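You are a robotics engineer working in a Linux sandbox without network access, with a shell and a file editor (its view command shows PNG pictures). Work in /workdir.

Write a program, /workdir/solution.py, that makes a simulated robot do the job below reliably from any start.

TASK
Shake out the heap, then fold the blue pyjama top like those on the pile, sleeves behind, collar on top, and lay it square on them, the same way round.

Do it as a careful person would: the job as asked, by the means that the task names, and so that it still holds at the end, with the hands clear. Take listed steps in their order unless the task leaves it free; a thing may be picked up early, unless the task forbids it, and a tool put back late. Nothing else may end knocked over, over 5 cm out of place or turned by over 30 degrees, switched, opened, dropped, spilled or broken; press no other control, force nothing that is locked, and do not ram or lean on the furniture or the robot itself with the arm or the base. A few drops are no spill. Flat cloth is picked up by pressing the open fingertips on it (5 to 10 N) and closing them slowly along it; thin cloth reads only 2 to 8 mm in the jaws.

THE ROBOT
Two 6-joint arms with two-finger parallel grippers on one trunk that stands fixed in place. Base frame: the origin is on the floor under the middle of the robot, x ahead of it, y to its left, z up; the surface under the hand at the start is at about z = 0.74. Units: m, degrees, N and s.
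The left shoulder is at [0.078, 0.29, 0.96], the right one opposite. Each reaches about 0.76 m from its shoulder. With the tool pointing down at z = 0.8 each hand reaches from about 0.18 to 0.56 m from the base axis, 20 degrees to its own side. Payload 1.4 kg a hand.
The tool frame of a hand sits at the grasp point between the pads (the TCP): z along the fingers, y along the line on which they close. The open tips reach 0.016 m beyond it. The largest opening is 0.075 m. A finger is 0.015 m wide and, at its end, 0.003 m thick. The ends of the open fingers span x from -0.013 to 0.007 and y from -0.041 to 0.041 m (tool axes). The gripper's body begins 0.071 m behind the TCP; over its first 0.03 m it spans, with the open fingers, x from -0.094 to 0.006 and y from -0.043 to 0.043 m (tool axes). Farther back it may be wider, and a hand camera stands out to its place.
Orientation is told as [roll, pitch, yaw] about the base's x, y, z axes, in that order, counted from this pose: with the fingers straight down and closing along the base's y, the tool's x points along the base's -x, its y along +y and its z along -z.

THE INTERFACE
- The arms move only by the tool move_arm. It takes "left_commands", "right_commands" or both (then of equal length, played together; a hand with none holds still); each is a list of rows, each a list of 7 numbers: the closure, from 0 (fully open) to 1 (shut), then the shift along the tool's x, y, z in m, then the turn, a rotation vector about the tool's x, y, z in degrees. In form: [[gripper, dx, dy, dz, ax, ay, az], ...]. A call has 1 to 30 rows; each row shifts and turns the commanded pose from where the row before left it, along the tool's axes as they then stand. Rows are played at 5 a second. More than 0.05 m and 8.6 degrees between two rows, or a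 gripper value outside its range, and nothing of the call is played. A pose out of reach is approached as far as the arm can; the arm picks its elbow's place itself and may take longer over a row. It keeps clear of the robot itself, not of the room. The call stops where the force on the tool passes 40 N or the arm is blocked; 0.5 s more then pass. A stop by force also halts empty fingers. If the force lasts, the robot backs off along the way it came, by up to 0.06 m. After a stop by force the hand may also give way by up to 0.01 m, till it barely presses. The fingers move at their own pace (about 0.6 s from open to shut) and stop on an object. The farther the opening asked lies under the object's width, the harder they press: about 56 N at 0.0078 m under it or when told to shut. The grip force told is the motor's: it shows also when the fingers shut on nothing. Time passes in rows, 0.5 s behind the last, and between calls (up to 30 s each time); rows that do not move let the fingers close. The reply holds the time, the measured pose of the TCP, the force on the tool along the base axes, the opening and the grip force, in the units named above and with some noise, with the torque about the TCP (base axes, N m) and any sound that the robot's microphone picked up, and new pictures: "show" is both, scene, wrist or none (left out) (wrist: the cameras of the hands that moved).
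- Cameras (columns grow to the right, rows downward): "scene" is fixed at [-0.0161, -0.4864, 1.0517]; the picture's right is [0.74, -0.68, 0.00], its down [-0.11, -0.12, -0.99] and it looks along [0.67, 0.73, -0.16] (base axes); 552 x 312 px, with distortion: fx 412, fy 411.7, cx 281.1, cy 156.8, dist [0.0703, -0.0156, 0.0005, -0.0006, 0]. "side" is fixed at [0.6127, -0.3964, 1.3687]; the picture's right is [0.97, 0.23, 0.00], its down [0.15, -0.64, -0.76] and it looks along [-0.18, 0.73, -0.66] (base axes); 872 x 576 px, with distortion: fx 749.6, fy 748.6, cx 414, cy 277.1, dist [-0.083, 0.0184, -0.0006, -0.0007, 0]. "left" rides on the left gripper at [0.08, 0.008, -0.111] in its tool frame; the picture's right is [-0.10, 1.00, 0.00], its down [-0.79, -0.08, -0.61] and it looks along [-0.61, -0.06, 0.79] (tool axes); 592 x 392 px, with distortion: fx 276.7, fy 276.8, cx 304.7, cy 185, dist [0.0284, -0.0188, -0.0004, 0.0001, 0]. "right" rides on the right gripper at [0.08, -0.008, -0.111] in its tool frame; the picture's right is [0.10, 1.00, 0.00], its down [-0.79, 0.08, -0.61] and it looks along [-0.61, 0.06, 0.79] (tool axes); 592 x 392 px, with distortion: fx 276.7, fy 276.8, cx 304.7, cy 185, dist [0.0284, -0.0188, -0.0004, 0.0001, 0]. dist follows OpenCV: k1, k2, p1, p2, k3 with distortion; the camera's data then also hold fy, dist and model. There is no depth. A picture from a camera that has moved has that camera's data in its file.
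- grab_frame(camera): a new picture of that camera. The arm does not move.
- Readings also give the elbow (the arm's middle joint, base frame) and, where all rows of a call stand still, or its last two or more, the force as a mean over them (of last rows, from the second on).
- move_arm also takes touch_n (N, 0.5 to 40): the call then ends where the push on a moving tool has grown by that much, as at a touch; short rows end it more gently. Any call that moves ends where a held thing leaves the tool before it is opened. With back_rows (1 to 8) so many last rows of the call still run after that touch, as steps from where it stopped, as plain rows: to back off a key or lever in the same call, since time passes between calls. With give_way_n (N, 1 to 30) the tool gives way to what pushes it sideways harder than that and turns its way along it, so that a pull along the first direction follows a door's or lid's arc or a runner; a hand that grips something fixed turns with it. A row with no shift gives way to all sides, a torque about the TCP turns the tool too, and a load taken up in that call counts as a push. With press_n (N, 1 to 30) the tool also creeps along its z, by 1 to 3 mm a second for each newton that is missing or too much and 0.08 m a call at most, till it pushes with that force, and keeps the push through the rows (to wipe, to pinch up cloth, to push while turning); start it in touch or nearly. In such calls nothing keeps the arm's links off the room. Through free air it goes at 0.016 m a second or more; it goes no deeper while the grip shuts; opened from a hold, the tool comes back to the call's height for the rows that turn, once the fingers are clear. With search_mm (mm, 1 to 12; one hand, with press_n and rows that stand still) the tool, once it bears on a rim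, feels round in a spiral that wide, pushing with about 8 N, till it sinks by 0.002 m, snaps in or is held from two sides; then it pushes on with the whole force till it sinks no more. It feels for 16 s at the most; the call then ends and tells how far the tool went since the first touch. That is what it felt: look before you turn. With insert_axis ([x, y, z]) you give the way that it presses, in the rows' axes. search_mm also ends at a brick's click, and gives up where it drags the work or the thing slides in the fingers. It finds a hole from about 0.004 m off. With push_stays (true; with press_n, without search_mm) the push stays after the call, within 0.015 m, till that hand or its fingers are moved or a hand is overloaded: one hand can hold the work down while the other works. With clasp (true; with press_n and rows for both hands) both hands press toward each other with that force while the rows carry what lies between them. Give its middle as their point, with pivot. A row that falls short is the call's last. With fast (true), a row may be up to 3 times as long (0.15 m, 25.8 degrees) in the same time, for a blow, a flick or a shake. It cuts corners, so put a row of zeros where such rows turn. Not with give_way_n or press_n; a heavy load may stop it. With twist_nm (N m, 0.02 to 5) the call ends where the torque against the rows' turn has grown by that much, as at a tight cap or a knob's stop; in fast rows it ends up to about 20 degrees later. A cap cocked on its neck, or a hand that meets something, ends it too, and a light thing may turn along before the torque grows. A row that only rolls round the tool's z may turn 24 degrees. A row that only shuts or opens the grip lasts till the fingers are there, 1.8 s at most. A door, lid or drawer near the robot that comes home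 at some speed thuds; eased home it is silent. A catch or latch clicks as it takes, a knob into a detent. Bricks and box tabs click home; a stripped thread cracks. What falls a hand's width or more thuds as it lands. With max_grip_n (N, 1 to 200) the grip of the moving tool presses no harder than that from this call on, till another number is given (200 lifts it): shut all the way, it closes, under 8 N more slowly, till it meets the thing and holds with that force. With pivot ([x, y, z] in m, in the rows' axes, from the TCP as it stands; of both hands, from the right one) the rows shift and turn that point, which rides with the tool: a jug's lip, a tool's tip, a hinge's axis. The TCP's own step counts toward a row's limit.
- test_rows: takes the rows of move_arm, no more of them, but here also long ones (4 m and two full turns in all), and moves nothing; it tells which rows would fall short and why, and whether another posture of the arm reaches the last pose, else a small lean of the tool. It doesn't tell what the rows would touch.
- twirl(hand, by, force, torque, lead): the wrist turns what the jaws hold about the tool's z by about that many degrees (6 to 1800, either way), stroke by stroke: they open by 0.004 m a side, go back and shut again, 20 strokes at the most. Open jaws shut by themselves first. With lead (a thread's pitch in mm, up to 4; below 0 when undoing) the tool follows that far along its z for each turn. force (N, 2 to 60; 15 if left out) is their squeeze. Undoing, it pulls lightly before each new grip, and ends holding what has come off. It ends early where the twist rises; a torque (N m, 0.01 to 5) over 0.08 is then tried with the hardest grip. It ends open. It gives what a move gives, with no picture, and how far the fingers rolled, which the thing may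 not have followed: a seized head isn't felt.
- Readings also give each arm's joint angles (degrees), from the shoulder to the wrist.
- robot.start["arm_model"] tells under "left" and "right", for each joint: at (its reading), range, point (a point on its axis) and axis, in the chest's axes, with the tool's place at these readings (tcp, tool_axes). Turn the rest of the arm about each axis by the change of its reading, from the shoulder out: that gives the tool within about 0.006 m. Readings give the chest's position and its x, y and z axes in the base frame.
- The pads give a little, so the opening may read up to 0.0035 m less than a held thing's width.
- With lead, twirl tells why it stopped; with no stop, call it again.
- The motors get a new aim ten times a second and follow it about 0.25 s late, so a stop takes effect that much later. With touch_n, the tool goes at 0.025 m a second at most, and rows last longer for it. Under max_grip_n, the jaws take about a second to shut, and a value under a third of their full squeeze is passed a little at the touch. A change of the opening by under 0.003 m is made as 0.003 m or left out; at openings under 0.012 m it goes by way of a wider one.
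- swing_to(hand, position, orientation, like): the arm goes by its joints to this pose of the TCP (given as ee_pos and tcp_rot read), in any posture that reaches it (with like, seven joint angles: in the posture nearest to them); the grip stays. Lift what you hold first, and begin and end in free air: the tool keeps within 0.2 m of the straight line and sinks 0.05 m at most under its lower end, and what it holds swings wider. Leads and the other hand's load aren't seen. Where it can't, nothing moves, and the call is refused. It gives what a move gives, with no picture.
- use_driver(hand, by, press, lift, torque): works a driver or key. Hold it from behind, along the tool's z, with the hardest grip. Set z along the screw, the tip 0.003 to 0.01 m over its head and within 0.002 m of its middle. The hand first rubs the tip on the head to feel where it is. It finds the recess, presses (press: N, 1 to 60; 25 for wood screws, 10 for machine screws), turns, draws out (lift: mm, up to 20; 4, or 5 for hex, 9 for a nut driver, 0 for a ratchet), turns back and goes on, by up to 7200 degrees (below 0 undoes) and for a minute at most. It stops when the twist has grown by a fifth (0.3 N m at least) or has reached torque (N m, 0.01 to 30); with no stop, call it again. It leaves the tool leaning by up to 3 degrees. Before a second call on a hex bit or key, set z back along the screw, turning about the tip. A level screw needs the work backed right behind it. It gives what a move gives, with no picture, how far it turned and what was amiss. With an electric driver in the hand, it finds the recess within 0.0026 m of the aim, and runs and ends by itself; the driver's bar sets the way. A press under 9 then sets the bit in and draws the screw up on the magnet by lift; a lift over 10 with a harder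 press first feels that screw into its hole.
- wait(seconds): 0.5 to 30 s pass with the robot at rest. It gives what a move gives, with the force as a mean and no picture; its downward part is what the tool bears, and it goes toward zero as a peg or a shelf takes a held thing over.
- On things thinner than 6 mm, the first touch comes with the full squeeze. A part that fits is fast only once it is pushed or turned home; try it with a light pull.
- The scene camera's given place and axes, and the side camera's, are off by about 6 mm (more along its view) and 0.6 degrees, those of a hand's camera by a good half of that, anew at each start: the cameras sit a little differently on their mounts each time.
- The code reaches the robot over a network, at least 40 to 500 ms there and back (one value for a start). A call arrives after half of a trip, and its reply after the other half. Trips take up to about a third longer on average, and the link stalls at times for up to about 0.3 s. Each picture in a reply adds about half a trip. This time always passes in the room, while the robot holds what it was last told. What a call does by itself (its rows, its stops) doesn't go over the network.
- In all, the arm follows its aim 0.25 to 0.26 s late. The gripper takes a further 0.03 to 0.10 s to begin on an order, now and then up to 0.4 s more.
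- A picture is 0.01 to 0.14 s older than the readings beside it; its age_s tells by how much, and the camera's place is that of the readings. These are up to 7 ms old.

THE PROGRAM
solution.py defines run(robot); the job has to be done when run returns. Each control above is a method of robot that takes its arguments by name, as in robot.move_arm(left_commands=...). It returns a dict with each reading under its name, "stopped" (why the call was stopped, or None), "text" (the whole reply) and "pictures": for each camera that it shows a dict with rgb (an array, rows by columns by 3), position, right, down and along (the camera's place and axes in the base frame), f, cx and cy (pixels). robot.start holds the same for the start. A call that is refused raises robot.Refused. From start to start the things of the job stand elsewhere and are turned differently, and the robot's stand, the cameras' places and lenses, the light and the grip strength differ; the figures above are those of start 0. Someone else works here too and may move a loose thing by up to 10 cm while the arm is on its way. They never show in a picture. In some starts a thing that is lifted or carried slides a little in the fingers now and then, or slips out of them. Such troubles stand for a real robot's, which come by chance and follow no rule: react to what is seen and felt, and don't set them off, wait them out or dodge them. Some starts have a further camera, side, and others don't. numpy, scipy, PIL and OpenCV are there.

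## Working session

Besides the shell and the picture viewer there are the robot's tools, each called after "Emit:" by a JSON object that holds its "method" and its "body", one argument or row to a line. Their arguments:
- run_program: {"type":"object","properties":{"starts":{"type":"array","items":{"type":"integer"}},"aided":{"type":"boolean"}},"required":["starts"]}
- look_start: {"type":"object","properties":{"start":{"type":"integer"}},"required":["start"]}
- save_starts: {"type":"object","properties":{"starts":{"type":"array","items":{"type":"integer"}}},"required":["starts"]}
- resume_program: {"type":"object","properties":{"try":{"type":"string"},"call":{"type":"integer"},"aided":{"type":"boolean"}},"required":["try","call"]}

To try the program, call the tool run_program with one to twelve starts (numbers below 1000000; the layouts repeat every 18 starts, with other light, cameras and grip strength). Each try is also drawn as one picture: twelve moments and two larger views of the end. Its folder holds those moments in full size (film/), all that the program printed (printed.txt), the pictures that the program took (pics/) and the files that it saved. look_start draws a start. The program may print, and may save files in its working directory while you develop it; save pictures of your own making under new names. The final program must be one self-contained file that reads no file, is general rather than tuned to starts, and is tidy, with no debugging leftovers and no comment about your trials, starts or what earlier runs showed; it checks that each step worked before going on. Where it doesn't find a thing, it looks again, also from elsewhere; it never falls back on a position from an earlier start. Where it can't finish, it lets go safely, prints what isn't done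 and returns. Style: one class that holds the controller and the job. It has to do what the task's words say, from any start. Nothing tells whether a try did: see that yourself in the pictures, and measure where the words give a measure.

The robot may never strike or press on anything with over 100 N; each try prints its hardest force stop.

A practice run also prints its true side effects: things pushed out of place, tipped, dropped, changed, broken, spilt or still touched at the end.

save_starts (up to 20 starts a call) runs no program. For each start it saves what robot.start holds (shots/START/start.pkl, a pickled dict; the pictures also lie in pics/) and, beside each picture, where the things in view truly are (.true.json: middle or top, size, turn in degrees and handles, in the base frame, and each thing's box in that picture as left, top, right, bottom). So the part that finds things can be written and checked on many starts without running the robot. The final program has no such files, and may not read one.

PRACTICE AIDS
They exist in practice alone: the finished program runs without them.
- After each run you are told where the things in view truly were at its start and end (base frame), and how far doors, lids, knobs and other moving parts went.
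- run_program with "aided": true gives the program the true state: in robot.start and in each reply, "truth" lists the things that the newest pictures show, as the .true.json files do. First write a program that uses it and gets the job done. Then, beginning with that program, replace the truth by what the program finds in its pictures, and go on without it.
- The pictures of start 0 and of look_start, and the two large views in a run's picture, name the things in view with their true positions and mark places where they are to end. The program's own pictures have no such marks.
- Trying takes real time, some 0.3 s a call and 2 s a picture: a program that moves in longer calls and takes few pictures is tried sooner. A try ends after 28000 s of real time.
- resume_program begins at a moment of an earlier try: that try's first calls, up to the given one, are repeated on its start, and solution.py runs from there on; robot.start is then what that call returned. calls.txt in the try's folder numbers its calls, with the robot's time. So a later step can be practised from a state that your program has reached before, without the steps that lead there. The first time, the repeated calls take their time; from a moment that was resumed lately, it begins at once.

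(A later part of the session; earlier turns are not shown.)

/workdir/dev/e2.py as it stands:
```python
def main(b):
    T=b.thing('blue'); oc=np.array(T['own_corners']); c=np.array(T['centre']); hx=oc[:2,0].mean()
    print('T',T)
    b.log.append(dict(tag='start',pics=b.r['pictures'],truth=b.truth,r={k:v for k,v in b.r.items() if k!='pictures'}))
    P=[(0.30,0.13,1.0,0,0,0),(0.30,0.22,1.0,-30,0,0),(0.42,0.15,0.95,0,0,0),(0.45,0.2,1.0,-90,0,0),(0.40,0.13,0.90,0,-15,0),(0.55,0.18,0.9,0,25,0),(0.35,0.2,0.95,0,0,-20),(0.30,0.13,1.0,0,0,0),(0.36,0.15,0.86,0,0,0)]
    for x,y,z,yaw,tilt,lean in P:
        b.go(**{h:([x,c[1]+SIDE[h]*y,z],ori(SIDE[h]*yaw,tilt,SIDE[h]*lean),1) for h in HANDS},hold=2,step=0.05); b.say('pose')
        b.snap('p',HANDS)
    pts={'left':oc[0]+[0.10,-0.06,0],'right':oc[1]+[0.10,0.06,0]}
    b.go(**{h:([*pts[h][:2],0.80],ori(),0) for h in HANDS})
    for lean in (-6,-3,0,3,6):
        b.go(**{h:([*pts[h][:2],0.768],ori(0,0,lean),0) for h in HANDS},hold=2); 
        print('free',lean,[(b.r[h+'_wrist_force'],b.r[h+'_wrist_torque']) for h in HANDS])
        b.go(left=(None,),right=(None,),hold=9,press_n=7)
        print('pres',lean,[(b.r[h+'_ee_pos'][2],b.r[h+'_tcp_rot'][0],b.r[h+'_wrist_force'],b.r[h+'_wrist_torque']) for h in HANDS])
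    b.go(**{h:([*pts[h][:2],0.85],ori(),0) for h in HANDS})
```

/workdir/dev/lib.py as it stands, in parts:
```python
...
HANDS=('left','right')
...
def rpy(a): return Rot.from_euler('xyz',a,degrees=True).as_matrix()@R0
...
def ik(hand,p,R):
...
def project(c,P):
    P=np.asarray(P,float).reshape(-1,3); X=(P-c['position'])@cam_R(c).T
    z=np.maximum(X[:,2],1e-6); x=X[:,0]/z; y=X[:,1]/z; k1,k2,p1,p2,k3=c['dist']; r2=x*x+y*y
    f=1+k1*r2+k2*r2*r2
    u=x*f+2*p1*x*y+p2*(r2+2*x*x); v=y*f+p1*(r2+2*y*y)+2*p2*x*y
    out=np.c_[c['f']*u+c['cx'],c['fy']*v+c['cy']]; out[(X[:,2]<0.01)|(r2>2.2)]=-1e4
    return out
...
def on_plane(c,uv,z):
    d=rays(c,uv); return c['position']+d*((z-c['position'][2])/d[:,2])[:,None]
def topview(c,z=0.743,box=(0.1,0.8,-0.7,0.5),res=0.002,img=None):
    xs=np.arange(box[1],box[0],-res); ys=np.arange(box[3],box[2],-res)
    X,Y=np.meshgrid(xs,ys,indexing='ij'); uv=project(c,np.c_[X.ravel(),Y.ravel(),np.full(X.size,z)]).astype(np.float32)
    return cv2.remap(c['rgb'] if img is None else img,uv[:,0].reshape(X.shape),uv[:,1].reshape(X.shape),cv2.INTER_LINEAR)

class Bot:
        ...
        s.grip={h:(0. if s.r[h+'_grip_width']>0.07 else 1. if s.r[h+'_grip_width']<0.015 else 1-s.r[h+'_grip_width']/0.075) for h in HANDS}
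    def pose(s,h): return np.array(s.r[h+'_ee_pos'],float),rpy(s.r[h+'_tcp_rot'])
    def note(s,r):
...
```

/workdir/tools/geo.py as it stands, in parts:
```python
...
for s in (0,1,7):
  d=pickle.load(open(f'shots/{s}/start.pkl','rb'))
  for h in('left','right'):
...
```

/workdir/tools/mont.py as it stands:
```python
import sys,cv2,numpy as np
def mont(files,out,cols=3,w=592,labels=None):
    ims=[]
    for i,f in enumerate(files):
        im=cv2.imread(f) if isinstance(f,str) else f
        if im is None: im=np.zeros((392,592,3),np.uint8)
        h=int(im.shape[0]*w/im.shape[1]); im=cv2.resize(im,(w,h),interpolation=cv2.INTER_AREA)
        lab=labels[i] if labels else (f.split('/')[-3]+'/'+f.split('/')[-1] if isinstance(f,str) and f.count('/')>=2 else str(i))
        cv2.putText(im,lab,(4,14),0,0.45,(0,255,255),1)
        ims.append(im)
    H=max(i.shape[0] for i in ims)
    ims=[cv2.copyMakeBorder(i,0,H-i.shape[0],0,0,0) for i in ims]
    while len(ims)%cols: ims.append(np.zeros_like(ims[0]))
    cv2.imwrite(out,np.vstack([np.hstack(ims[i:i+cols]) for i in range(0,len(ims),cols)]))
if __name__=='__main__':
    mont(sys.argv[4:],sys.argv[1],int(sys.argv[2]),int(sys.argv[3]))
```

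Emit:
{"method": "run_program", "body": {
  "starts": [0,2,9,13],
  "aided": true
}}

```text
start 0: the program ran to its end; ended at 45 s after 39 calls; force stops 1, the hardest at 47 N; side effects: none; picture: runs/006_start0/film.png
truly, at the start (base frame, m): blue pyjama top middle [0.513, 0.102, 0.742], its own corners (two of the hem, then the upper outer ends) [[0.283, 0.27, 0.742], [0.28, -0.063, 0.742], [0.626, -0.151, 0.743], [0.63, 0.353, 0.743]], the middle of its top edge [0.716, 0.1, 0.742], 100% lying open
truly, at the end (base frame, m): blue pyjama top middle [0.403, 0.105, 0.747], its own corners (two of the hem, then the upper outer ends) [[0.24, 0.266, 0.736], [0.24, -0.066, 0.738], [0.457, -0.088, 0.742], [0.459, 0.318, 0.743]], the middle of its top edge [0.585, 0.089, 0.742], 73% lying open; folded green pyjama top middle [0.441, -0.406, 0.771], turned -83.0 degrees
 end (1 is at the shoulder); short by 0.007 m and 7.0 degrees)
  WARN margin right -20.6
[12.0] pose | l p[0.4792 0.1964 0.8579] e[ 79.2 -35.6 -42.1] rot[ 0.4 14.7 75.5] F[1.3, -0.7, 1.0] w0.0 | r p[ 0.4633 -0.0019  0.8555] e[ 63.3  26.1 -44.5] rot[  0.6  14.6 -78.3] F[5.7, 3.1, -0.4] w0.0
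  WARN margin right -14.5
[14.8] pose | l p[0.4671 0.3492 0.8562] e[-82.9  67.2 -43.8] rot[  0.4 -24.2  76.6] F[3.6, -0.3, 0.4] w0.0 | r p[ 0.4445 -0.1531  0.8552] e[-105.5  -75.1  -44.8] rot[  0.8 -24.  -79.7] F[3.7, 2.1, -0.9] w0.0
[16.7] pose | l p[0.4104 0.2049 0.8944] e[ 60.4 -97.1 -55.6] rot[-14.4  -6.2  75.8] F[3.0, -0.4, 0.7] w0.0 | r p[ 0.398  -0.0146  0.8937] e[ 48.   83.4 -56.3] rot[ 15.1  -6.9 -78.8] F[2.6, 1.2, -0.2] w0.0 right hand out of reach, approached as far as the arm canrow 4 (row 4: joint 6 at its end (1 is at the shoulder); short by 0.009 m and 1.0 degrees)
[18.2] pose | l p[0.4678 0.1562 0.9255] e[167.8 -75.8 -74.5] rot[-6.4 -6.6 75.9] F[-1.7, -0.5, 0.5] w0.0 | r p[0.4495 0.0331 0.9226] e[149.5  61.1 -77.4] rot[  5.9  -5.5 -78.2] F[-1.7, -0.2, 0.4] w0.0 right hand out of reach, approached as far as the arm canrow 2 (row 2: joint 4, 6 at its end (1 is at the shoulder); short by 0.004 m and 1.0 degrees)
[20.5] pose | l p[0.4563 0.229  0.7906] e[ 96.3 -23.  -69.4] rot[-2.5 -5.5 77.4] F[0.0, 0.7, 2.0] w0.0 | r p[ 0.4415 -0.041   0.7901] e[ 81.5   7.  -69.9] rot[  3.3  -4.8 -79.7] F[0.8, -0.2, 1.4] w0.0
free -6 [([-0.3, 2.5, 15.1], [0.17, 0.49, -0.1]), ([4.1, 1.4, 11.2], [-0.08, 0.32, 0.06])]
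pres -6 [(0.7568, -1.0, [2.2, 1.5, 8.6], [0.07, 0.29, -0.07]), (0.7531, -1.4, [5.4, 0.5, 7.8], [-0.09, 0.27, 0.04])]
free -3 [([2.2, -0.7, -1.9], [0.06, 0.0, 0.06]), ([4.0, 3.8, 1.3], [0.11, 0.02, -0.04])]
pres -3 [(0.7573, -1.3, [-1.7, 0.5, 8.4], [0.26, -0.06, 0.03]), (0.7578, -4.5, [-1.9, -3.7, 9.1], [0.41, -0.07, -0.07])]
free 0 [([-0.4, 1.2, -1.9], [-0.04, -0.06, 0.03]), ([3.9, 3.3, -0.5], [-0.05, 0.02, -0.09])]
pres 0 [(0.7568, -0.7, [4.0, -1.6, 9.9], [0.28, 0.01, 0.01]), (0.7576, -1.9, [-1.4, -0.9, 9.9], [-0.29, -0.02, -0.04])]
free 3 [([0.5, 1.0, -2.7], [-0.04, -0.02, -0.03]), ([3.1, 3.1, -1.0], [-0.12, 0.01, -0.04])]
pres 3 [(0.7579, 2.3, [2.4, -0.4, 9.6], [-0.35, -0.04, 0.01]), (0.7596, 2.5, [2.8, 1.3, 9.5], [-0.37, 0.03, 0.0])]
free 6 [([-1.8, 0.6, 0.0], [-0.06, 0.0, -0.08]), ([3.5, 2.0, 2.4], [-0.22, 0.03, -0.06])]
pres 6 [(0.7602, 6.1, [-2.1, 1.3, 8.6], [-0.31, -0.01, 0.02]), (0.7611, 5.7, [0.0, -1.4, 9.3], [-0.39, 0.05, 0.02])]
real 271.7521255016327

start 2: the program ran to its end; ended at 40 s after 39 calls; force stops 0; side effects: none; picture: runs/006_start2/film.png
truly, at the start (base frame, m): blue pyjama top middle [0.463, 0.007, 0.742], its own corners (two of the hem, then the upper outer ends) [[0.238, 0.182, 0.742], [0.225, -0.151, 0.742], [0.568, -0.25, 0.743], [0.588, 0.254, 0.743]], the middle of its top edge [0.666, -0.001, 0.742], 100% lying open; folded green pyjama top middle [0.511, -0.429, 0.771], turned -82.0 degrees; folded red pyjama top middle [0.511, -0.42, 0.75], turned -84.0 degrees
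truly, at the end (base frame, m): blue pyjama top middle [0.463, 0.006, 0.742], its own corners (two of the hem, then the upper outer ends) [[0.239, 0.182, 0.742], [0.225, -0.151, 0.742], [0.568, -0.25, 0.742], [0.587, 0.254, 0.743]], the middle of its top edge [0.666, -0.001, 0.742], 100% lying open; folded red pyjama top middle [0.511, -0.42, 0.75], turned -84.0 degrees; folded green pyjama top middle [0.511, -0.429, 0.771], turned -82.0 degrees
e shoulder); short by 0.004 m and 3.0 degrees)
  WARN margin left -5.6
  WARN margin right -7.3
[9.1] pose | l p[0.4392 0.186  0.9762] e[39.2 49.  76.2] rot[  0.2  -0.2 -52.6] F[-5.7, 2.8, -2.2] w0.0 | r p[ 0.4347 -0.167   0.9687] e[ 34.7 -44.   68.7] rot[ 0.4  0.3 46.6] F[-5.0, -2.0, -1.8] w0.0 left hand out of reach, approached as far as the arm canrow 1 (row 1: joint 4 at its end (1 is at the shoulder); short by 0.005 m and 4.0 degrees)
[11.5] pose | l p[0.5629 0.1041 1.0116] e[ 12.9 -82.9 111.6] rot[  0.  -38.7 -51.9] F[-0.8, -0.4, -1.6] w0.0 | r p[ 0.5718 -0.1003  1.0046] e[ 21.8  72.7 104.6] rot[  0.5 -38.5  44.8] F[-4.2, -0.9, -2.1] w0.0
[12.9] pose | l p[0.5142 0.1925 1.0121] e[164.2 -14.5  62.1] rot[ -9.8 -27.7 -50. ] F[-1.5, 0.0, -0.7] w0.0 | r p[ 0.5016 -0.1925  1.0016] e[151.6   0.5  51.6] rot[ 11.8 -25.   42.8] F[5.7, 0.0, 2.0] w0.0 left hand out of reach, approached as far as the arm canrow 3 (row 3: joint 4 at its end (1 is at the shoulder); short by 0.018 m and 3.0 degrees)
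[14.7] pose | l p[0.4072 0.1908 1.0198] e[107.2  53.8  19.8] rot[  8.7 -26.8 -51.1] F[2.5, -1.6, 1.7] w0.0 | r p[ 0.395  -0.181   1.0217] e[ 95.  -58.   21.7] rot[ -6.3 -24.   43.9] F[4.1, 1.5, 1.5] w0.0
[16.7] pose | l p[0.5114 0.1279 0.9284] e[151.4 -29.1  68.4] rot[  8.9 -27.  -51.1] F[-5.5, 1.5, -0.7] w0.0 | r p[ 0.5001 -0.1319  0.9237] e[140.1  11.1  63.7] rot[ -6.4 -24.1  43.9] F[-4.9, -2.8, -1.3] w0.0
free -6 [([-3.9, 1.6, 0.8], [0.04, -0.03, 0.04]), ([-2.8, -2.4, 2.6], [-0.03, 0.08, 0.03])]
pres -6 [(0.8084, 3.0, [-4.8, 1.8, 1.6], [0.0, 0.04, 0.01]), (0.7964, -12.4, [-3.5, -2.7, 1.3], [-0.01, 0.09, 0.01])]
free -3 [([3.6, -1.7, -2.1], [0.03, -0.02, -0.03]), ([0.9, 0.2, -1.5], [-0.03, -0.05, 0.03])]
pres -3 [(0.7594, -2.8, [0.7, -0.7, 7.8], [0.32, -0.05, -0.03]), (0.7596, -3.1, [-1.0, -3.5, 7.8], [0.31, -0.06, -0.03])]
free 0 [([0.9, 0.4, -2.0], [-0.01, 0.02, -0.02]), ([2.2, 2.1, -1.6], [-0.07, 0.0, 0.0])]
pres 0 [(0.7596, -1.0, [1.5, 0.6, 9.0], [-0.29, -0.08, 0.03]), (0.7587, -0.4, [1.6, 2.5, 8.9], [-0.28, -0.02, -0.01])]
free 3 [([-1.9, 1.1, 1.3], [-0.03, 0.03, -0.01]), ([0.4, 1.2, -0.2], [-0.08, 0.01, -0.06])]
pres 3 [(0.7619, 3.0, [-0.2, 0.6, 10.5], [-0.28, -0.08, 0.05]), (0.7602, 3.0, [0.6, 0.0, 8.3], [-0.37, -0.02, -0.01])]
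free 6 [([-3.2, 1.9, 1.2], [-0.09, 0.02, -0.02]), ([-0.1, -0.1, -0.8], [-0.06, 0.02, -0.06])]
pres 6 [(0.7638, 5.9, [-0.6, 1.7, 7.6], [-0.26, -0.04, -0.02]), (0.7617, 5.6, [0.0, -0.7, 6.3], [-0.32, -0.01, -0.02])]
real 215.93424344062805

start 9: the program ran to its end; ended at 44 s after 39 calls; force stops 0; side effects: none; picture: runs/006_start9/film.png
truly, at the start (base frame, m): blue pyjama top middle [0.499, 0.022, 0.742], its own corners (two of the hem, then the upper outer ends) [[0.268, 0.19, 0.742], [0.267, -0.143, 0.742], [0.612, -0.231, 0.743], [0.615, 0.274, 0.743]], the middle of its top edge [0.702, 0.021, 0.742], 100% lying open; folded green pyjama top middle [0.49, -0.398, 0.771], turned -87.0 degrees; folded red pyjama top middle [0.489, -0.394, 0.75], turned -90.0 degrees
truly, at the end (base frame, m): blue pyjama top middle [0.499, 0.022, 0.742], its own corners (two of the hem, then the upper outer ends) [[0.269, 0.189, 0.742], [0.269, -0.143, 0.742], [0.611, -0.231, 0.742], [0.615, 0.273, 0.742]], the middle of its top edge [0.701, 0.02, 0.742], 100% lying open; folded red pyjama top middle [0.489, -0.394, 0.75], turned -90.0 degrees; folded green pyjama top middle [0.49, -0.398, 0.771], turned -87.0 degrees
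.967 ] e[-18.   27.9 -33. ] rot[-0.4 -0.2 36.9] F[3.6, 1.0, 0.8] w0.0 right hand out of reach, approached as far as the arm canrow 6 (row 6: joint 4 at its end (1 is at the shoulder); short by 0.005 m and 3.0 degrees)
  WARN margin left -4.1
  WARN margin right -9.6
[10.6] pose | l p[0.4382 0.183  0.9579] e[38.2 31.  57.9] rot[ -1.    1.5 -28.9] F[-5.4, 1.4, -1.7] w0.0 | r p[ 0.4336 -0.1427  0.9571] e[ 33.6 -34.7  57.1] rot[ 0.4  0.5 28.5] F[-5.6, -2.3, -1.6] w0.0 right hand out of reach, approached as far as the arm canrow 2 (row 2: joint 4 at its end (1 is at the shoulder); short by 0.005 m and 4.0 degrees)
[13.4] pose | l p[0.5874 0.16   0.9861] e[ 37.4 -42.   86.1] rot[ -1.8 -37.  -26.4] F[5.0, -0.8, 1.2] w0.0 | r p[ 0.5828 -0.1188  0.988 ] e[32.8 39.2 88. ] rot[  1.7 -38.4  26.2] F[4.6, 2.2, 0.4] w0.0
[16.0] pose | l p[0.4187 0.2731 0.991 ] e[68.7 51.1 41. ] rot[-21.1 -12.7 -27.1] F[1.8, 0.3, 0.3] w0.0 | r p[ 0.4128 -0.2325  0.9884] e[ 62.8 -54.5  38.4] rot[ 20.8 -14.1  27.1] F[5.1, -0.1, 1.2] w0.0
[18.1] pose | l p[0.3301 0.2394 1.0317] e[30.1 87.4 31.7] rot[ -2.2 -12.4 -27.7] F[0.1, 1.0, -0.8] w0.0 | r p[ 0.3229 -0.199   1.0274] e[ 22.9 -91.   27.4] rot[  1.6 -14.1  27.8] F[1.4, 0.9, 1.2] w0.0
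[20.5] pose | l p[0.4158 0.213  0.9085] e[55.8 41.  48.5] rot[ -2.1 -12.5 -27.6] F[-3.4, 0.6, -1.0] w0.0 | r p[ 0.4122 -0.1709  0.9071] e[ 52.2 -42.9  47.1] rot[  1.5 -14.3  27.2] F[-3.7, -1.1, -0.5] w0.0
free -6 [([-1.5, 0.3, 1.4], [0.05, 0.04, 0.05]), ([-3.3, -1.2, 1.0], [0.01, 0.06, 0.07])]
pres -6 [(0.7957, -7.0, [1.1, 0.8, 1.0], [0.04, 0.02, -0.03]), (0.7934, -4.3, [-3.1, -2.4, 0.8], [-0.01, 0.04, 0.02])]
free -3 [([-3.3, 1.5, 1.6], [0.0, -0.06, 0.01]), ([0.0, -0.8, 0.5], [-0.04, -0.02, 0.03])]
pres -3 [(0.7594, -3.6, [3.2, -0.8, 8.9], [0.4, -0.01, -0.07]), (0.7594, -3.1, [1.1, -1.1, 8.4], [0.27, -0.03, -0.04])]
free 0 [([0.8, 0.2, -2.2], [-0.02, -0.01, -0.04]), ([4.1, 2.5, -1.0], [-0.03, 0.02, -0.01])]
pres 0 [(0.7571, -0.1, [0.0, 0.6, 8.9], [0.16, -0.01, -0.06]), (0.7572, -0.3, [-1.0, -2.6, 10.4], [0.32, -0.08, -0.01])]
free 3 [([-0.6, 0.4, -0.8], [-0.05, -0.03, -0.02]), ([3.8, 2.1, -1.7], [-0.03, 0.01, -0.02])]
pres 3 [(0.7584, 2.5, [0.0, 1.5, 9.1], [-0.33, -0.02, 0.03]), (0.7581, 2.6, [3.3, 1.9, 10.7], [-0.47, -0.01, 0.03])]
free 6 [([-3.6, 2.3, 1.4], [-0.06, 0.0, -0.06]), ([4.3, 2.6, -1.7], [-0.07, -0.03, -0.03])]
pres 6 [(0.7608, 6.1, [1.5, 0.0, 9.5], [-0.31, 0.01, 0.01]), (0.7603, 5.6, [2.4, 1.2, 9.4], [-0.38, 0.01, 0.02])]
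real 233.85413122177124

start 13: the program ran to its end; ended at 46 s after 39 calls; force stops 0; side effects: none; picture: runs/006_start13/film.png
truly, at the start (base frame, m): blue pyjama top middle [0.474, 0.042, 0.742], its own corners (two of the hem, then the upper outer ends) [[0.245, 0.211, 0.742], [0.241, -0.122, 0.742], [0.586, -0.212, 0.743], [0.592, 0.293, 0.743]], the middle of its top edge [0.677, 0.039, 0.742], 100% lying open; folded green pyjama top middle [0.461, -0.388, 0.771], turned -70.0 degrees; folded red pyjama top middle [0.458, -0.383, 0.75], turned -73.0 degrees
truly, at the end (base frame, m): blue pyjama top middle [0.474, 0.042, 0.742], its own corners (two of the hem, then the upper outer ends) [[0.245, 0.211, 0.742], [0.241, -0.122, 0.742], [0.586, -0.212, 0.742], [0.592, 0.293, 0.742]], the middle of its top edge [0.677, 0.039, 0.742], 100% lying open; folded red pyjama top middle [0.458, -0.383, 0.75], turned -73.0 degrees; folded green pyjama top middle [0.461, -0.388, 0.771], turned -70.0 degrees
6 -38.1] rot[ 0.1 -0.7 26.8] F[-2.0, -1.5, -1.1] w0.0 right hand out of reach, approached as far as the arm canrow 5 (row 5: joint 4 at its end (1 is at the shoulder); short by 0.008 m and 7.0 degrees)
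  WARN margin left -2.5
  WARN margin right -14.4
[11.3] pose | l p[0.44   0.193  0.9473] e[40.  21.  47.3] rot[ -1.8   2.5 -14.7] F[-5.5, 1.7, -1.2] w0.0 | r p[ 0.4304 -0.1153  0.9478] e[ 30.4 -27.3  47.8] rot[ 1.   1.1 14.6] F[-1.7, -0.3, 0.0] w0.0 right hand out of reach, approached as far as the arm canrow 3 (row 3: joint 4 at its end (1 is at the shoulder); short by 0.01 m and 7.0 degrees)
  WARN margin right -0.5
[14.2] pose | l p[0.5919 0.2099 0.972 ] e[ 41.9 -12.1  72. ] rot[ -2.8 -35.9 -11.5] F[6.5, -0.4, 1.6] w0.0 | r p[ 0.582  -0.1261  0.9773] e[32.  11.9 77.3] rot[  2.8 -37.8  11.9] F[5.3, 1.6, 1.2] w0.0
[17.0] pose | l p[0.3996 0.2787 0.981 ] e[49.6 36.7 31. ] rot[-21.5 -11.8 -13. ] F[4.4, 1.0, 1.2] w0.0 | r p[ 0.3925 -0.198   0.9795] e[ 42.5 -40.   29.5] rot[ 21.3 -14.   12.9] F[3.9, 0.4, 1.1] w0.0
[19.5] pose | l p[0.3267 0.2214 1.0232] e[26.7 49.4 23.2] rot[ -2.4 -12.5 -13.8] F[1.7, -0.3, 0.5] w0.0 | r p[ 0.3146 -0.1443  1.0162] e[ 14.6 -56.3  16.2] rot[  2.2 -13.9  14.1] F[0.6, 0.2, -1.5] w0.0
[22.0] pose | l p[0.409  0.2188 0.8977] e[49.  26.8 37.7] rot[ -2.1 -11.5 -13. ] F[-3.1, 0.1, 0.2] w0.0 | r p[ 0.4059 -0.1426  0.8978] e[ 45.9 -34.6  37.8] rot[  1.5 -13.7  13. ] F[-3.3, -2.5, -0.2] w0.0
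free -6 [([0.9, -0.2, 1.3], [0.03, 0.07, 0.02]), ([-1.6, -1.0, 0.4], [0.01, 0.03, 0.08])]
pres -6 [(0.7828, -7.8, [-1.2, 0.1, 1.8], [0.02, 0.03, -0.01]), (0.7769, -4.0, [-3.6, -0.7, 0.7], [0.01, 0.04, 0.01])]
free -3 [([-1.5, 0.8, 1.4], [-0.04, 0.0, -0.05]), ([0.6, 0.6, 0.5], [-0.03, -0.06, 0.07])]
pres -3 [(0.7602, -3.6, [1.0, -0.1, 9.3], [0.37, -0.02, -0.02]), (0.7595, -3.1, [1.1, -3.5, 10.0], [0.35, -0.06, 0.0])]
free 0 [([-0.4, 0.3, 1.3], [-0.08, -0.03, -0.02]), ([2.5, 2.9, -2.6], [-0.06, 0.02, -0.01])]
pres 0 [(0.7582, 0.1, [1.3, -0.6, 9.9], [0.3, -0.07, -0.07]), (0.7583, -0.4, [0.7, 0.4, 9.8], [-0.29, -0.08, 0.02])]
free 3 [([0.0, -0.1, 0.3], [-0.02, 0.0, -0.04]), ([3.2, 2.1, -1.7], [-0.02, 0.0, -0.04])]
pres 3 [(0.7584, 2.6, [0.1, 1.8, 9.3], [-0.38, -0.09, 0.02]), (0.7602, 2.7, [1.5, 0.7, 9.2], [-0.38, -0.05, -0.02])]
free 6 [([2.7, -0.8, -1.8], [-0.03, -0.02, -0.04]), ([2.8, 1.8, 0.4], [-0.12, 0.0, -0.04])]
pres 6 [(0.7609, 5.8, [0.2, 0.7, 9.0], [-0.39, -0.04, 0.02]), (0.7616, 5.4, [2.4, 0.9, 8.9], [-0.43, 0.03, 0.03])]
real 229.03711986541748
```

```bash
cd /workdir; ls runs
```

```text
002_start1
003_start0
005_start0
006_start0
006_start13
006_start2
006_start9
```

```bash
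cd /workdir; cat > tools/pnp.py <<'E'
import sys; sys.path.insert(0,'dev')
from lib import *
from scipy.optimize import least_squares
from scipy.spatial import cKDTree
HALF=np.array([(0,0.1675),(0.264,0.169),(0.251,0.213),(0.343,0.263),(0.414,0.142),(0.443,0.067),(0.453,0.055),(0.441,0.03),(0.438,0)])
OUT=np.vstack([HALF,HALF[-2::-1]*[1,-1]])
def masks(rgb):
    f=cv2.GaussianBlur(rgb,(0,0),0.8).astype(np.float32); r,g,b=f[...,0],f[...,1],f[...,2]; s=r+g+b+12
    blue=((b-r)/s>0.09)
    return blue,f.mean(2)
def edge_pts(c):
    blue,v=masks(c['rgb']); m=cv2.morphologyEx(blue.astype(np.uint8),cv2.MORPH_OPEN,np.ones((3,3)))
    cs,_=cv2.findContours(m,cv2.RETR_EXTERNAL,cv2.CHAIN_APPROX_NONE)
    P=np.vstack([k[:,0] for k in cs if len(k)>40])
    f=c['rgb'].astype(np.float32); yel=((f[...,0]-f[...,2])/(f.sum(2)+12)>0.17)
    bright=np.percentile(v[~blue],85)
    ok=(~blue)&(v>0.5*bright)&~cv2.dilate(yel.astype(np.uint8),np.ones((7,7))).astype(bool)
    near=cv2.dilate(ok.astype(np.uint8),np.ones((7,7)))>0
    H,W=m.shape
    k=near[P[:,1],P[:,0]]&(P[:,0]>2)&(P[:,1]>2)&(P[:,0]<W-3)&(P[:,1]<H-3)
    return P[k].astype(float)
def dense(poly,d=0.001):
    out=[];nn=[]
    for a,b in zip(poly,np.roll(poly,-1,0)):
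        n=max(int(np.linalg.norm(b-a)/d),1); out.append(a+(b-a)*np.arange(n)[:,None]/n); t=(b-a)/np.linalg.norm(b-a); nn.append(np.tile([-t[1],t[0]],(n,1)))
    return np.vstack(out),np.vstack(nn)
def shirt_frame(T):
    oc=np.array(T['own_corners'])[:,:2]; o=(oc[0]+oc[1])/2; u=np.array(T['neck'][:2])-o; u/=np.linalg.norm(u); return o,u,np.array([-u[1],u[0]])
def adj(c,x):
    d=dict(c); R=Rot.from_rotvec(x[:3]).as_matrix()
    for k in('right','down','along'): d[k]=R@c[k]
    d['position']=c['position']+x[3:6]; return d
def fit(c,T):
    o,u,v=shirt_frame(T); D,N=dense(o+OUT[:,:1]*u+OUT[:,1:]*v); tr=cKDTree(D); P=edge_pts(c)[::2]
    x=np.zeros(6)
    for sc in (0.03,0.01,0.004,0.002):
        def res(x):
            Q=on_plane(adj(c,x),P,0.7425)[:,:2]; d,i=tr.query(Q); sg=np.sign(((Q-D[i])*N[i]).sum(1))
            return np.r_[d*sg,x[3:]*0.3]
        x=least_squares(res,x,loss='cauchy',f_scale=sc,x_scale=[1,1,1,.3,.3,.3],diff_step=None).x
    r=res(x)[:-3]
    return x,np.median(abs(r)),len(P),P
if __name__=='__main__':
  ims=[]
  for run_ in sys.argv[1:]:
    L=pickle.load(open(run_+'/log.pkl','rb')); T=[t for t in L[0]['truth'] if 'blue' in t['name']][0]
    for h in HANDS:
      for e in L:
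        if h not in e['pics']: continue
        c=e['pics'][h]; x,m,n,P=fit(c,T); p=np.array(e['r'][h+'_ee_pos']); R=rpy(e['r'][h+'_tcp_rot']); q=ik(h,p,R)[0]
        Rz=Rot.from_euler('z',q[0],degrees=True).as_matrix()
        dt=x[3:]+Rot.from_rotvec(x[:3]).apply(p-c['position'])-(p-c['position'])
        print(run_[-7:],h[0],'q',q.round(0),'rot(arm)',np.degrees(Rz.T@x[:3]).round(1),'rot(tool)',np.degrees(R.T@x[:3]).round(1),'dtcp',(Rz.T@dt*1000).round(0),'res %.1f'%(m*1000),n)
E
python3 tools/pnp.py runs/006_start2 runs/006_start9 runs/006_start13
```

```text
_start2 l q [-19.  18.  91.  72.  -0. -18.] rot(arm) [1.8 1.4 1.5] rot(tool) [-2.2  0.7 -1.5] dtcp [-7.  2. 14.] res 0.8 317
_start2 l q [-30.  12.  87.  81.  -0. -29.] rot(arm) [1.7 1.4 1.2] rot(tool) [-2.2  0.4 -1.2] dtcp [-5.  4. 10.] res 0.7 385
_start2 l q [-19.   5.  95.  81.   0.  10.] rot(arm) [0.9 1.  1.3] rot(tool) [-0.7  1.1 -1.3] dtcp [-5.  7.  9.] res 0.6 322
_start2 l q [-19.  37.  62.  81.  -0. -19.] rot(arm) [1.9 1.3 1.7] rot(tool) [-2.3  0.6 -1.7] dtcp [-5.  4. 13.] res 0.8 328
_start2 l q [-20.  38.  54.  87.   0.  34.] rot(arm) [0.7 0.5 1.9] rot(tool) [-0.4  0.8 -1.9] dtcp [-6.  8.  7.] res 0.6 434
_start2 l q [-20.  38.  54.  87.   0.  32.] rot(arm) [0.7 0.5 1.6] rot(tool) [-0.4  0.8 -1.6] dtcp [-5.  9.  8.] res 0.6 394
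_start2 l q [-17.  43.  43.  61. -21.  29.] rot(arm) [2.2 2.4 2.1] rot(tool) [-1.6  3.2 -1.4] dtcp [-7. -1. 10.] res 0.8 158
_start2 l q [ -8.  45.  34.  86. -26.  41.] rot(arm) [1.6 1.6 2.1] rot(tool) [-1.1  1.9 -2.2] dtcp [-5.  4. 12.] res 1.0 237
_start2 l q [-18.   4.  94.  55.  -7.  30.] rot(arm) [1.4 1.  2. ] rot(tool) [-1.5  1.8 -1.2] dtcp [-11.  -4.   9.] res 0.8 282
_start2 l q [-21.  31.  79.  42.  -5.  26.] rot(arm) [2.5 1.1 3.4] rot(tool) [-3.   2.5 -1.9] dtcp [-18.  -2.  14.] res 0.8 245
_start2 r q [31. 15. 89. 76.  0. 30.] rot(arm) [-1.2 -2.7 -3.7] rot(tool) [-0.3 -3.   3.7] dtcp [-13.  14.  14.] res 0.8 373
_start2 r q [32. 14. 85. 81.  0. 32.] rot(arm) [-0.7 -2.8 -3.7] rot(tool) [-0.8 -2.7  3.7] dtcp [-11.   9.  11.] res 0.7 327
_start2 r q [21.  6. 93. 81.  0. -9.] rot(arm) [ 0.1 -2.6 -3.4] rot(tool) [ 0.3 -2.6  3.4] dtcp [-9. -2. 11.] res 0.8 392
_start2 r q [21. 38. 60. 81.  0. 20.] rot(arm) [-0.6 -2.7 -3.4] rot(tool) [-0.3 -2.7  3.4] dtcp [-9.  6. 12.] res 0.8 328
_start2 r q [ 22.  39.  53.  87.   0. -29.] rot(arm) [ 0.4 -3.2 -4. ] rot(tool) [ 1.3 -3.   4. ] dtcp [-10.  -6.   7.] res 0.7 461
_start2 r q [ 22.  41.  52.  88.   0. -25.] rot(arm) [ 0.2 -3.1 -3.7] rot(tool) [ 1.1 -2.9  3.7] dtcp [-9. -5.  8.] res 0.8 446
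_start2 r q [ 18.  44.  43.  58.  17. -22.] rot(arm) [ 0.5 -0.1 -2.6] rot(tool) [ 1.3 -0.3  2.3] dtcp [-3.  2. 16.] res 0.9 119
_start2 r q [  8.  40.  46.  80.  24. -34.] rot(arm) [-0.4 -1.5 -4. ] rot(tool) [ 2.7 -1.6  2.9] dtcp [-10.  -4.  15.] res 1.1 236
_start2 r q [ 21.   5.  91.  60.   3. -21.] rot(arm) [-0.1 -3.  -4.1] rot(tool) [ 2.9 -2.3  3.5] dtcp [-23.  12.  18.] res 0.8 230
_start2 r q [ 22.  31.  78.  46.   3. -20.] rot(arm) [-0.5 -2.6 -4.9] rot(tool) [ 3.4 -1.8  4.1] dtcp [-21.   8.  19.] res 0.8 236
_start9 l q [-28.  11.  92.  76.   0. -28.] rot(arm) [ 0.2 -1.7 -1.9] rot(tool) [ 0.7 -1.6  1.9] dtcp [-7.  2.  3.] res 0.6 428
_start9 l q [-28.  11.  89.  81.   0. -28.] rot(arm) [ 0.1 -1.4 -2. ] rot(tool) [ 0.6 -1.3  2. ] dtcp [-6.  2.  4.] res 0.6 425
_start9 l q [-16.   4.  96.  80.   0.  13.] rot(arm) [-0.3 -2.  -1.7] rot(tool) [-0.2 -2.   1.7] dtcp [-6.  8. -1.] res 0.7 286
_start9 l q [-18.  35.  65.  79.   0. -17.] rot(arm) [ 0.6 -1.8 -1.4] rot(tool) [-0.  -1.9  1.4] dtcp [-9.  2.  5.] res 0.7 328
_start9 l q [-18.  37.  57.  86.   0.  21.] rot(arm) [-0.2 -2.1 -1.1] rot(tool) [-0.5 -2.1  1.1] dtcp [-2.  8.  1.] res 0.6 379
_start9 l q [-18.  42.  52.  87.  -1.  11.] rot(arm) [-0.1 -1.6 -1.9] rot(tool) [-0.3 -1.6  1.9] dtcp [0. 6. 2.] res 0.8 367
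_start9 l q [-13.  41.  53.  51. -10.  11.] rot(arm) [ 3.5 -1.6  0.2] rot(tool) [-3.1 -0.6  2.2] dtcp [-12.  -6.  17.] res 0.9 179
_start9 l q [  3.  28.  68.  84. -24.  33.] rot(arm) [-0.2 -2.1 -1.3] rot(tool) [-0.6 -1.3  2.1] dtcp [ 1. 12.  0.] res 1.1 316
_start9 l q [-12.   1.  91.  77.  -5.  16.] rot(arm) [ 0.2 -1.6 -1.6] rot(tool) [-0.2 -1.5  1.7] dtcp [-4.  9.  4.] res 1.0 322
_start9 l q [-13.  21.  95.  52.  -5.  14.] rot(arm) [ 0.2 -1.4 -1.5] rot(tool) [-0.2 -1.2  1.6] dtcp [-2.  8.  3.] res 0.9 325
_start9 r q [44. 17. 91. 71. -0. 44.] rot(arm) [-0.6  0.4 -1.8] rot(tool) [ 0.7 -0.1  1.7] dtcp [-11.  -3.   1.] res 0.5 408
_start9 r q [34. 16. 82. 82. -0. 35.] rot(arm) [-0.5  0.6 -1.9] rot(tool) [0.8 0.2 1.9] dtcp [-7. -3.  4.] res 0.6 427
_start9 r q [24.  8. 92. 81. -1. -5.] rot(arm) [ 0.2  0.1 -1.9] rot(tool) [-0.2  0.1  1.9] dtcp [-9. -7.  2.] res 0.6 295
_start9 r q [23. 40. 58. 82. -0. 22.] rot(arm) [-0.8  0.2 -2. ] rot(tool) [ 0.9 -0.1  2. ] dtcp [-10.  -0.   7.] res 0.8 318
_start9 r q [ 24.  42.  51.  87.  -0. -13.] rot(arm) [ 0.2  0.1 -2.3] rot(tool) [-0.2  0.1  2.3] dtcp [-6. -9.  2.] res 0.7 397
_start9 r q [23. 44. 49. 88.  0. -5.] rot(arm) [ 0.1  0.5 -1.8] rot(tool) [-0.1  0.5  1.8] dtcp [-3. -7.  4.] res 0.9 346
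_start9 r q [18. 41. 53. 48.  7. -7.] rot(arm) [-1.4  0.9 -3.3] rot(tool) [3.1 1.  1.9] dtcp [-18.   8.  14.] res 0.9 160
_start9 r q [  3.  24.  74.  78.  25. -26.] rot(arm) [ 0.7  1.1 -2.2] rot(tool) [-0.5 -0.2  2.5] dtcp [-5. -9.  3.] res 1.2 325
_start9 r q [20. -0. 93. 73.  3. -7.] rot(arm) [ 0.7  0.4 -2. ] rot(tool) [-0.3  0.3  2.1] dtcp [-9. -8.  3.] res 0.7 312
_start9 r q [20. 21. 96. 49.  3. -7.] rot(arm) [ 0.2  0.6 -2. ] rot(tool) [0.2 0.5 2. ] dtcp [-12.  -4.   6.] res 0.8 283
start13 l q [-28.  11.  89.  79.  -0. -28.] rot(arm) [-0.6 -0.1  1.3] rot(tool) [ 0.6  0.2 -1.3] dtcp [-7. -1.  8.] res 0.6 447
start13 l q [-24.   9.  90.  81.  -0. -25.] rot(arm) [-1.3 -0.5  1.5] rot(tool) [ 1.4  0.1 -1.5] dtcp [-8.  2.  6.] res 0.6 461
start13 l q [-12.   3.  97.  80.  -0.  17.] rot(arm) [-1.9 -0.4  1.4] rot(tool) [ 1.7 -1.  -1.4] dtcp [-6.  8.  6.] res 0.7 347
start13 l q [-15.  33.  68.  79.  -0. -15.] rot(arm) [-0.9 -0.8  1.8] rot(tool) [ 1.1 -0.5 -1.8] dtcp [-10.   3.   8.] res 0.8 345
start13 l q [-16.  36.  60.  84.  -0.  17.] rot(arm) [-1.9 -0.6  2. ] rot(tool) [ 1.7 -1.1 -2. ] dtcp [-4. 10.  3.] res 0.8 365
start13 l q [-15.  43.  54.  86.  -2.  -0.] rot(arm) [-0.9 -0.8  1.5] rot(tool) [ 1.  -0.8 -1.5] dtcp [-7.  3.  8.] res 0.9 327
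start13 l q [-8. 38. 60. 46. -5.  3.] rot(arm) [ 0.  -3.   2.2] rot(tool) [-1.4 -3.  -1.5] dtcp [-28.   0.   6.] res 0.8 134
start13 l q [  6.  20.  83.  74. -24.  20.] rot(arm) [-1.8 -0.4  2. ] rot(tool) [ 1.1 -1.7 -1.7] dtcp [-9. 11.  9.] res 1.1 281
start13 l q [-15.   0.  94.  74.  -2.  -1.] rot(arm) [-1.4 -0.9  1.2] rot(tool) [ 1.1 -1.  -1.5] dtcp [-14.   2.   6.] res 1.0 305
start13 l q [-12.  20.  99.  50.  -2.   1.] rot(arm) [-1.1 -0.7  1.4] rot(tool) [ 0.8 -0.8 -1.5] dtcp [-12.   3.   7.] res 1.1 317
start13 r q [43. 14. 86. 79.  0. 42.] rot(arm) [ 0.3 -2.2 -0.1] rot(tool) [-1.7 -1.4  0.1] dtcp [-8.  2.  8.] res 0.6 434
start13 r q [37. 18. 78. 83.  0. 37.] rot(arm) [ 0.5 -2.  -0.5] rot(tool) [-1.6 -1.3  0.5] dtcp [-7.  1.  9.] res 0.7 384
start13 r q [27.  9. 90. 81.  0. -2.] rot(arm) [ 0.9 -1.7 -0.3] rot(tool) [-0.9 -1.8  0.3] dtcp [-6. -3.  9.] res 0.7 321
start13 r q [25. 42. 53. 84.  0. 25.] rot(arm) [ 0.1 -1.9 -0.3] rot(tool) [-0.9 -1.7  0.3] dtcp [-7.  1. 11.] res 0.8 323
start13 r q [26. 43. 49. 87.  0. -1.] rot(arm) [ 0.7 -1.6 -0.7] rot(tool) [-0.6 -1.6  0.7] dtcp [-5. -5.  9.] res 0.8 298
start13 r q [25. 47. 46. 88.  1. 10.] rot(arm) [ 0.1 -1.8 -0.4] rot(tool) [-0.4 -1.7  0.4] dtcp [-7. -0. 11.] res 0.9 297
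start13 r q [18. 39. 58. 45. -1.  5.] rot(arm) [-1.5 -4.3 -1.5] rot(tool) [ 1.7 -4.5  0.3] dtcp [-27.   9.   7.] res 0.7 119
start13 r q [ 7. 15. 90. 64. 23. -6.] rot(arm) [ 0.3 -2.  -0.5] rot(tool) [-0.  -2.1 -0.2] dtcp [-12.  -9.  13.] res 1.1 276
start13 r q [30.  3. 93. 71. -2. 16.] rot(arm) [ 0.5 -2.1 -0.3] rot(tool) [-1.  -1.9  0.5] dtcp [-12.   1.   9.] res 0.9 306
start13 r q [24. 22. 96. 48. -1. 10.] rot(arm) [ 0.1 -2.  -0.4] rot(tool) [-0.3 -1.9  0.4] dtcp [-12.  -1.  11.] res 1.2 298
```

```bash
cd /workdir; python3 - <<'E'
import sys; sys.path.insert(0,'dev'); sys.path.insert(0,'tools')
from lib import *
from mont import mont
ims=[];labs=[]
for s,z in ((14,0.893),(1,0.893),(6,0.893),(0,0.74),(16,0.74),(10,0.74)):
    c=pickle.load(open(f'shots/{s}/start.pkl','rb'))['pictures']['side']
    box=(-0.1,0.9,-0.8,0.9)
    tv=topview(c,z=z,box=box,res=0.002)[:,:,::-1].copy()
    tv=cv2.convertScaleAbs(tv,alpha=1.4)
    for x in np.arange(0,0.9,0.1): r=int((0.9-x)/0.002); cv2.line(tv,(0,r),(850,r),(0,200,0),1); cv2.putText(tv,'%.1f'%x,(0,r),0,0.4,(0,255,255))
    for y in np.arange(-0.8,0.9,0.2): r=int((0.9-y)/0.002); cv2.line(tv,(r,0),(r,500),(0,200,0),1); cv2.putText(tv,'%.1f'%y,(r,495),0,0.4,(0,255,255))
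    ims.append(tv); labs.append(f'{s} z={z}')
mont(ims,'tmp/a.png',2,850,labs)
E
```

```text
(no output)
```

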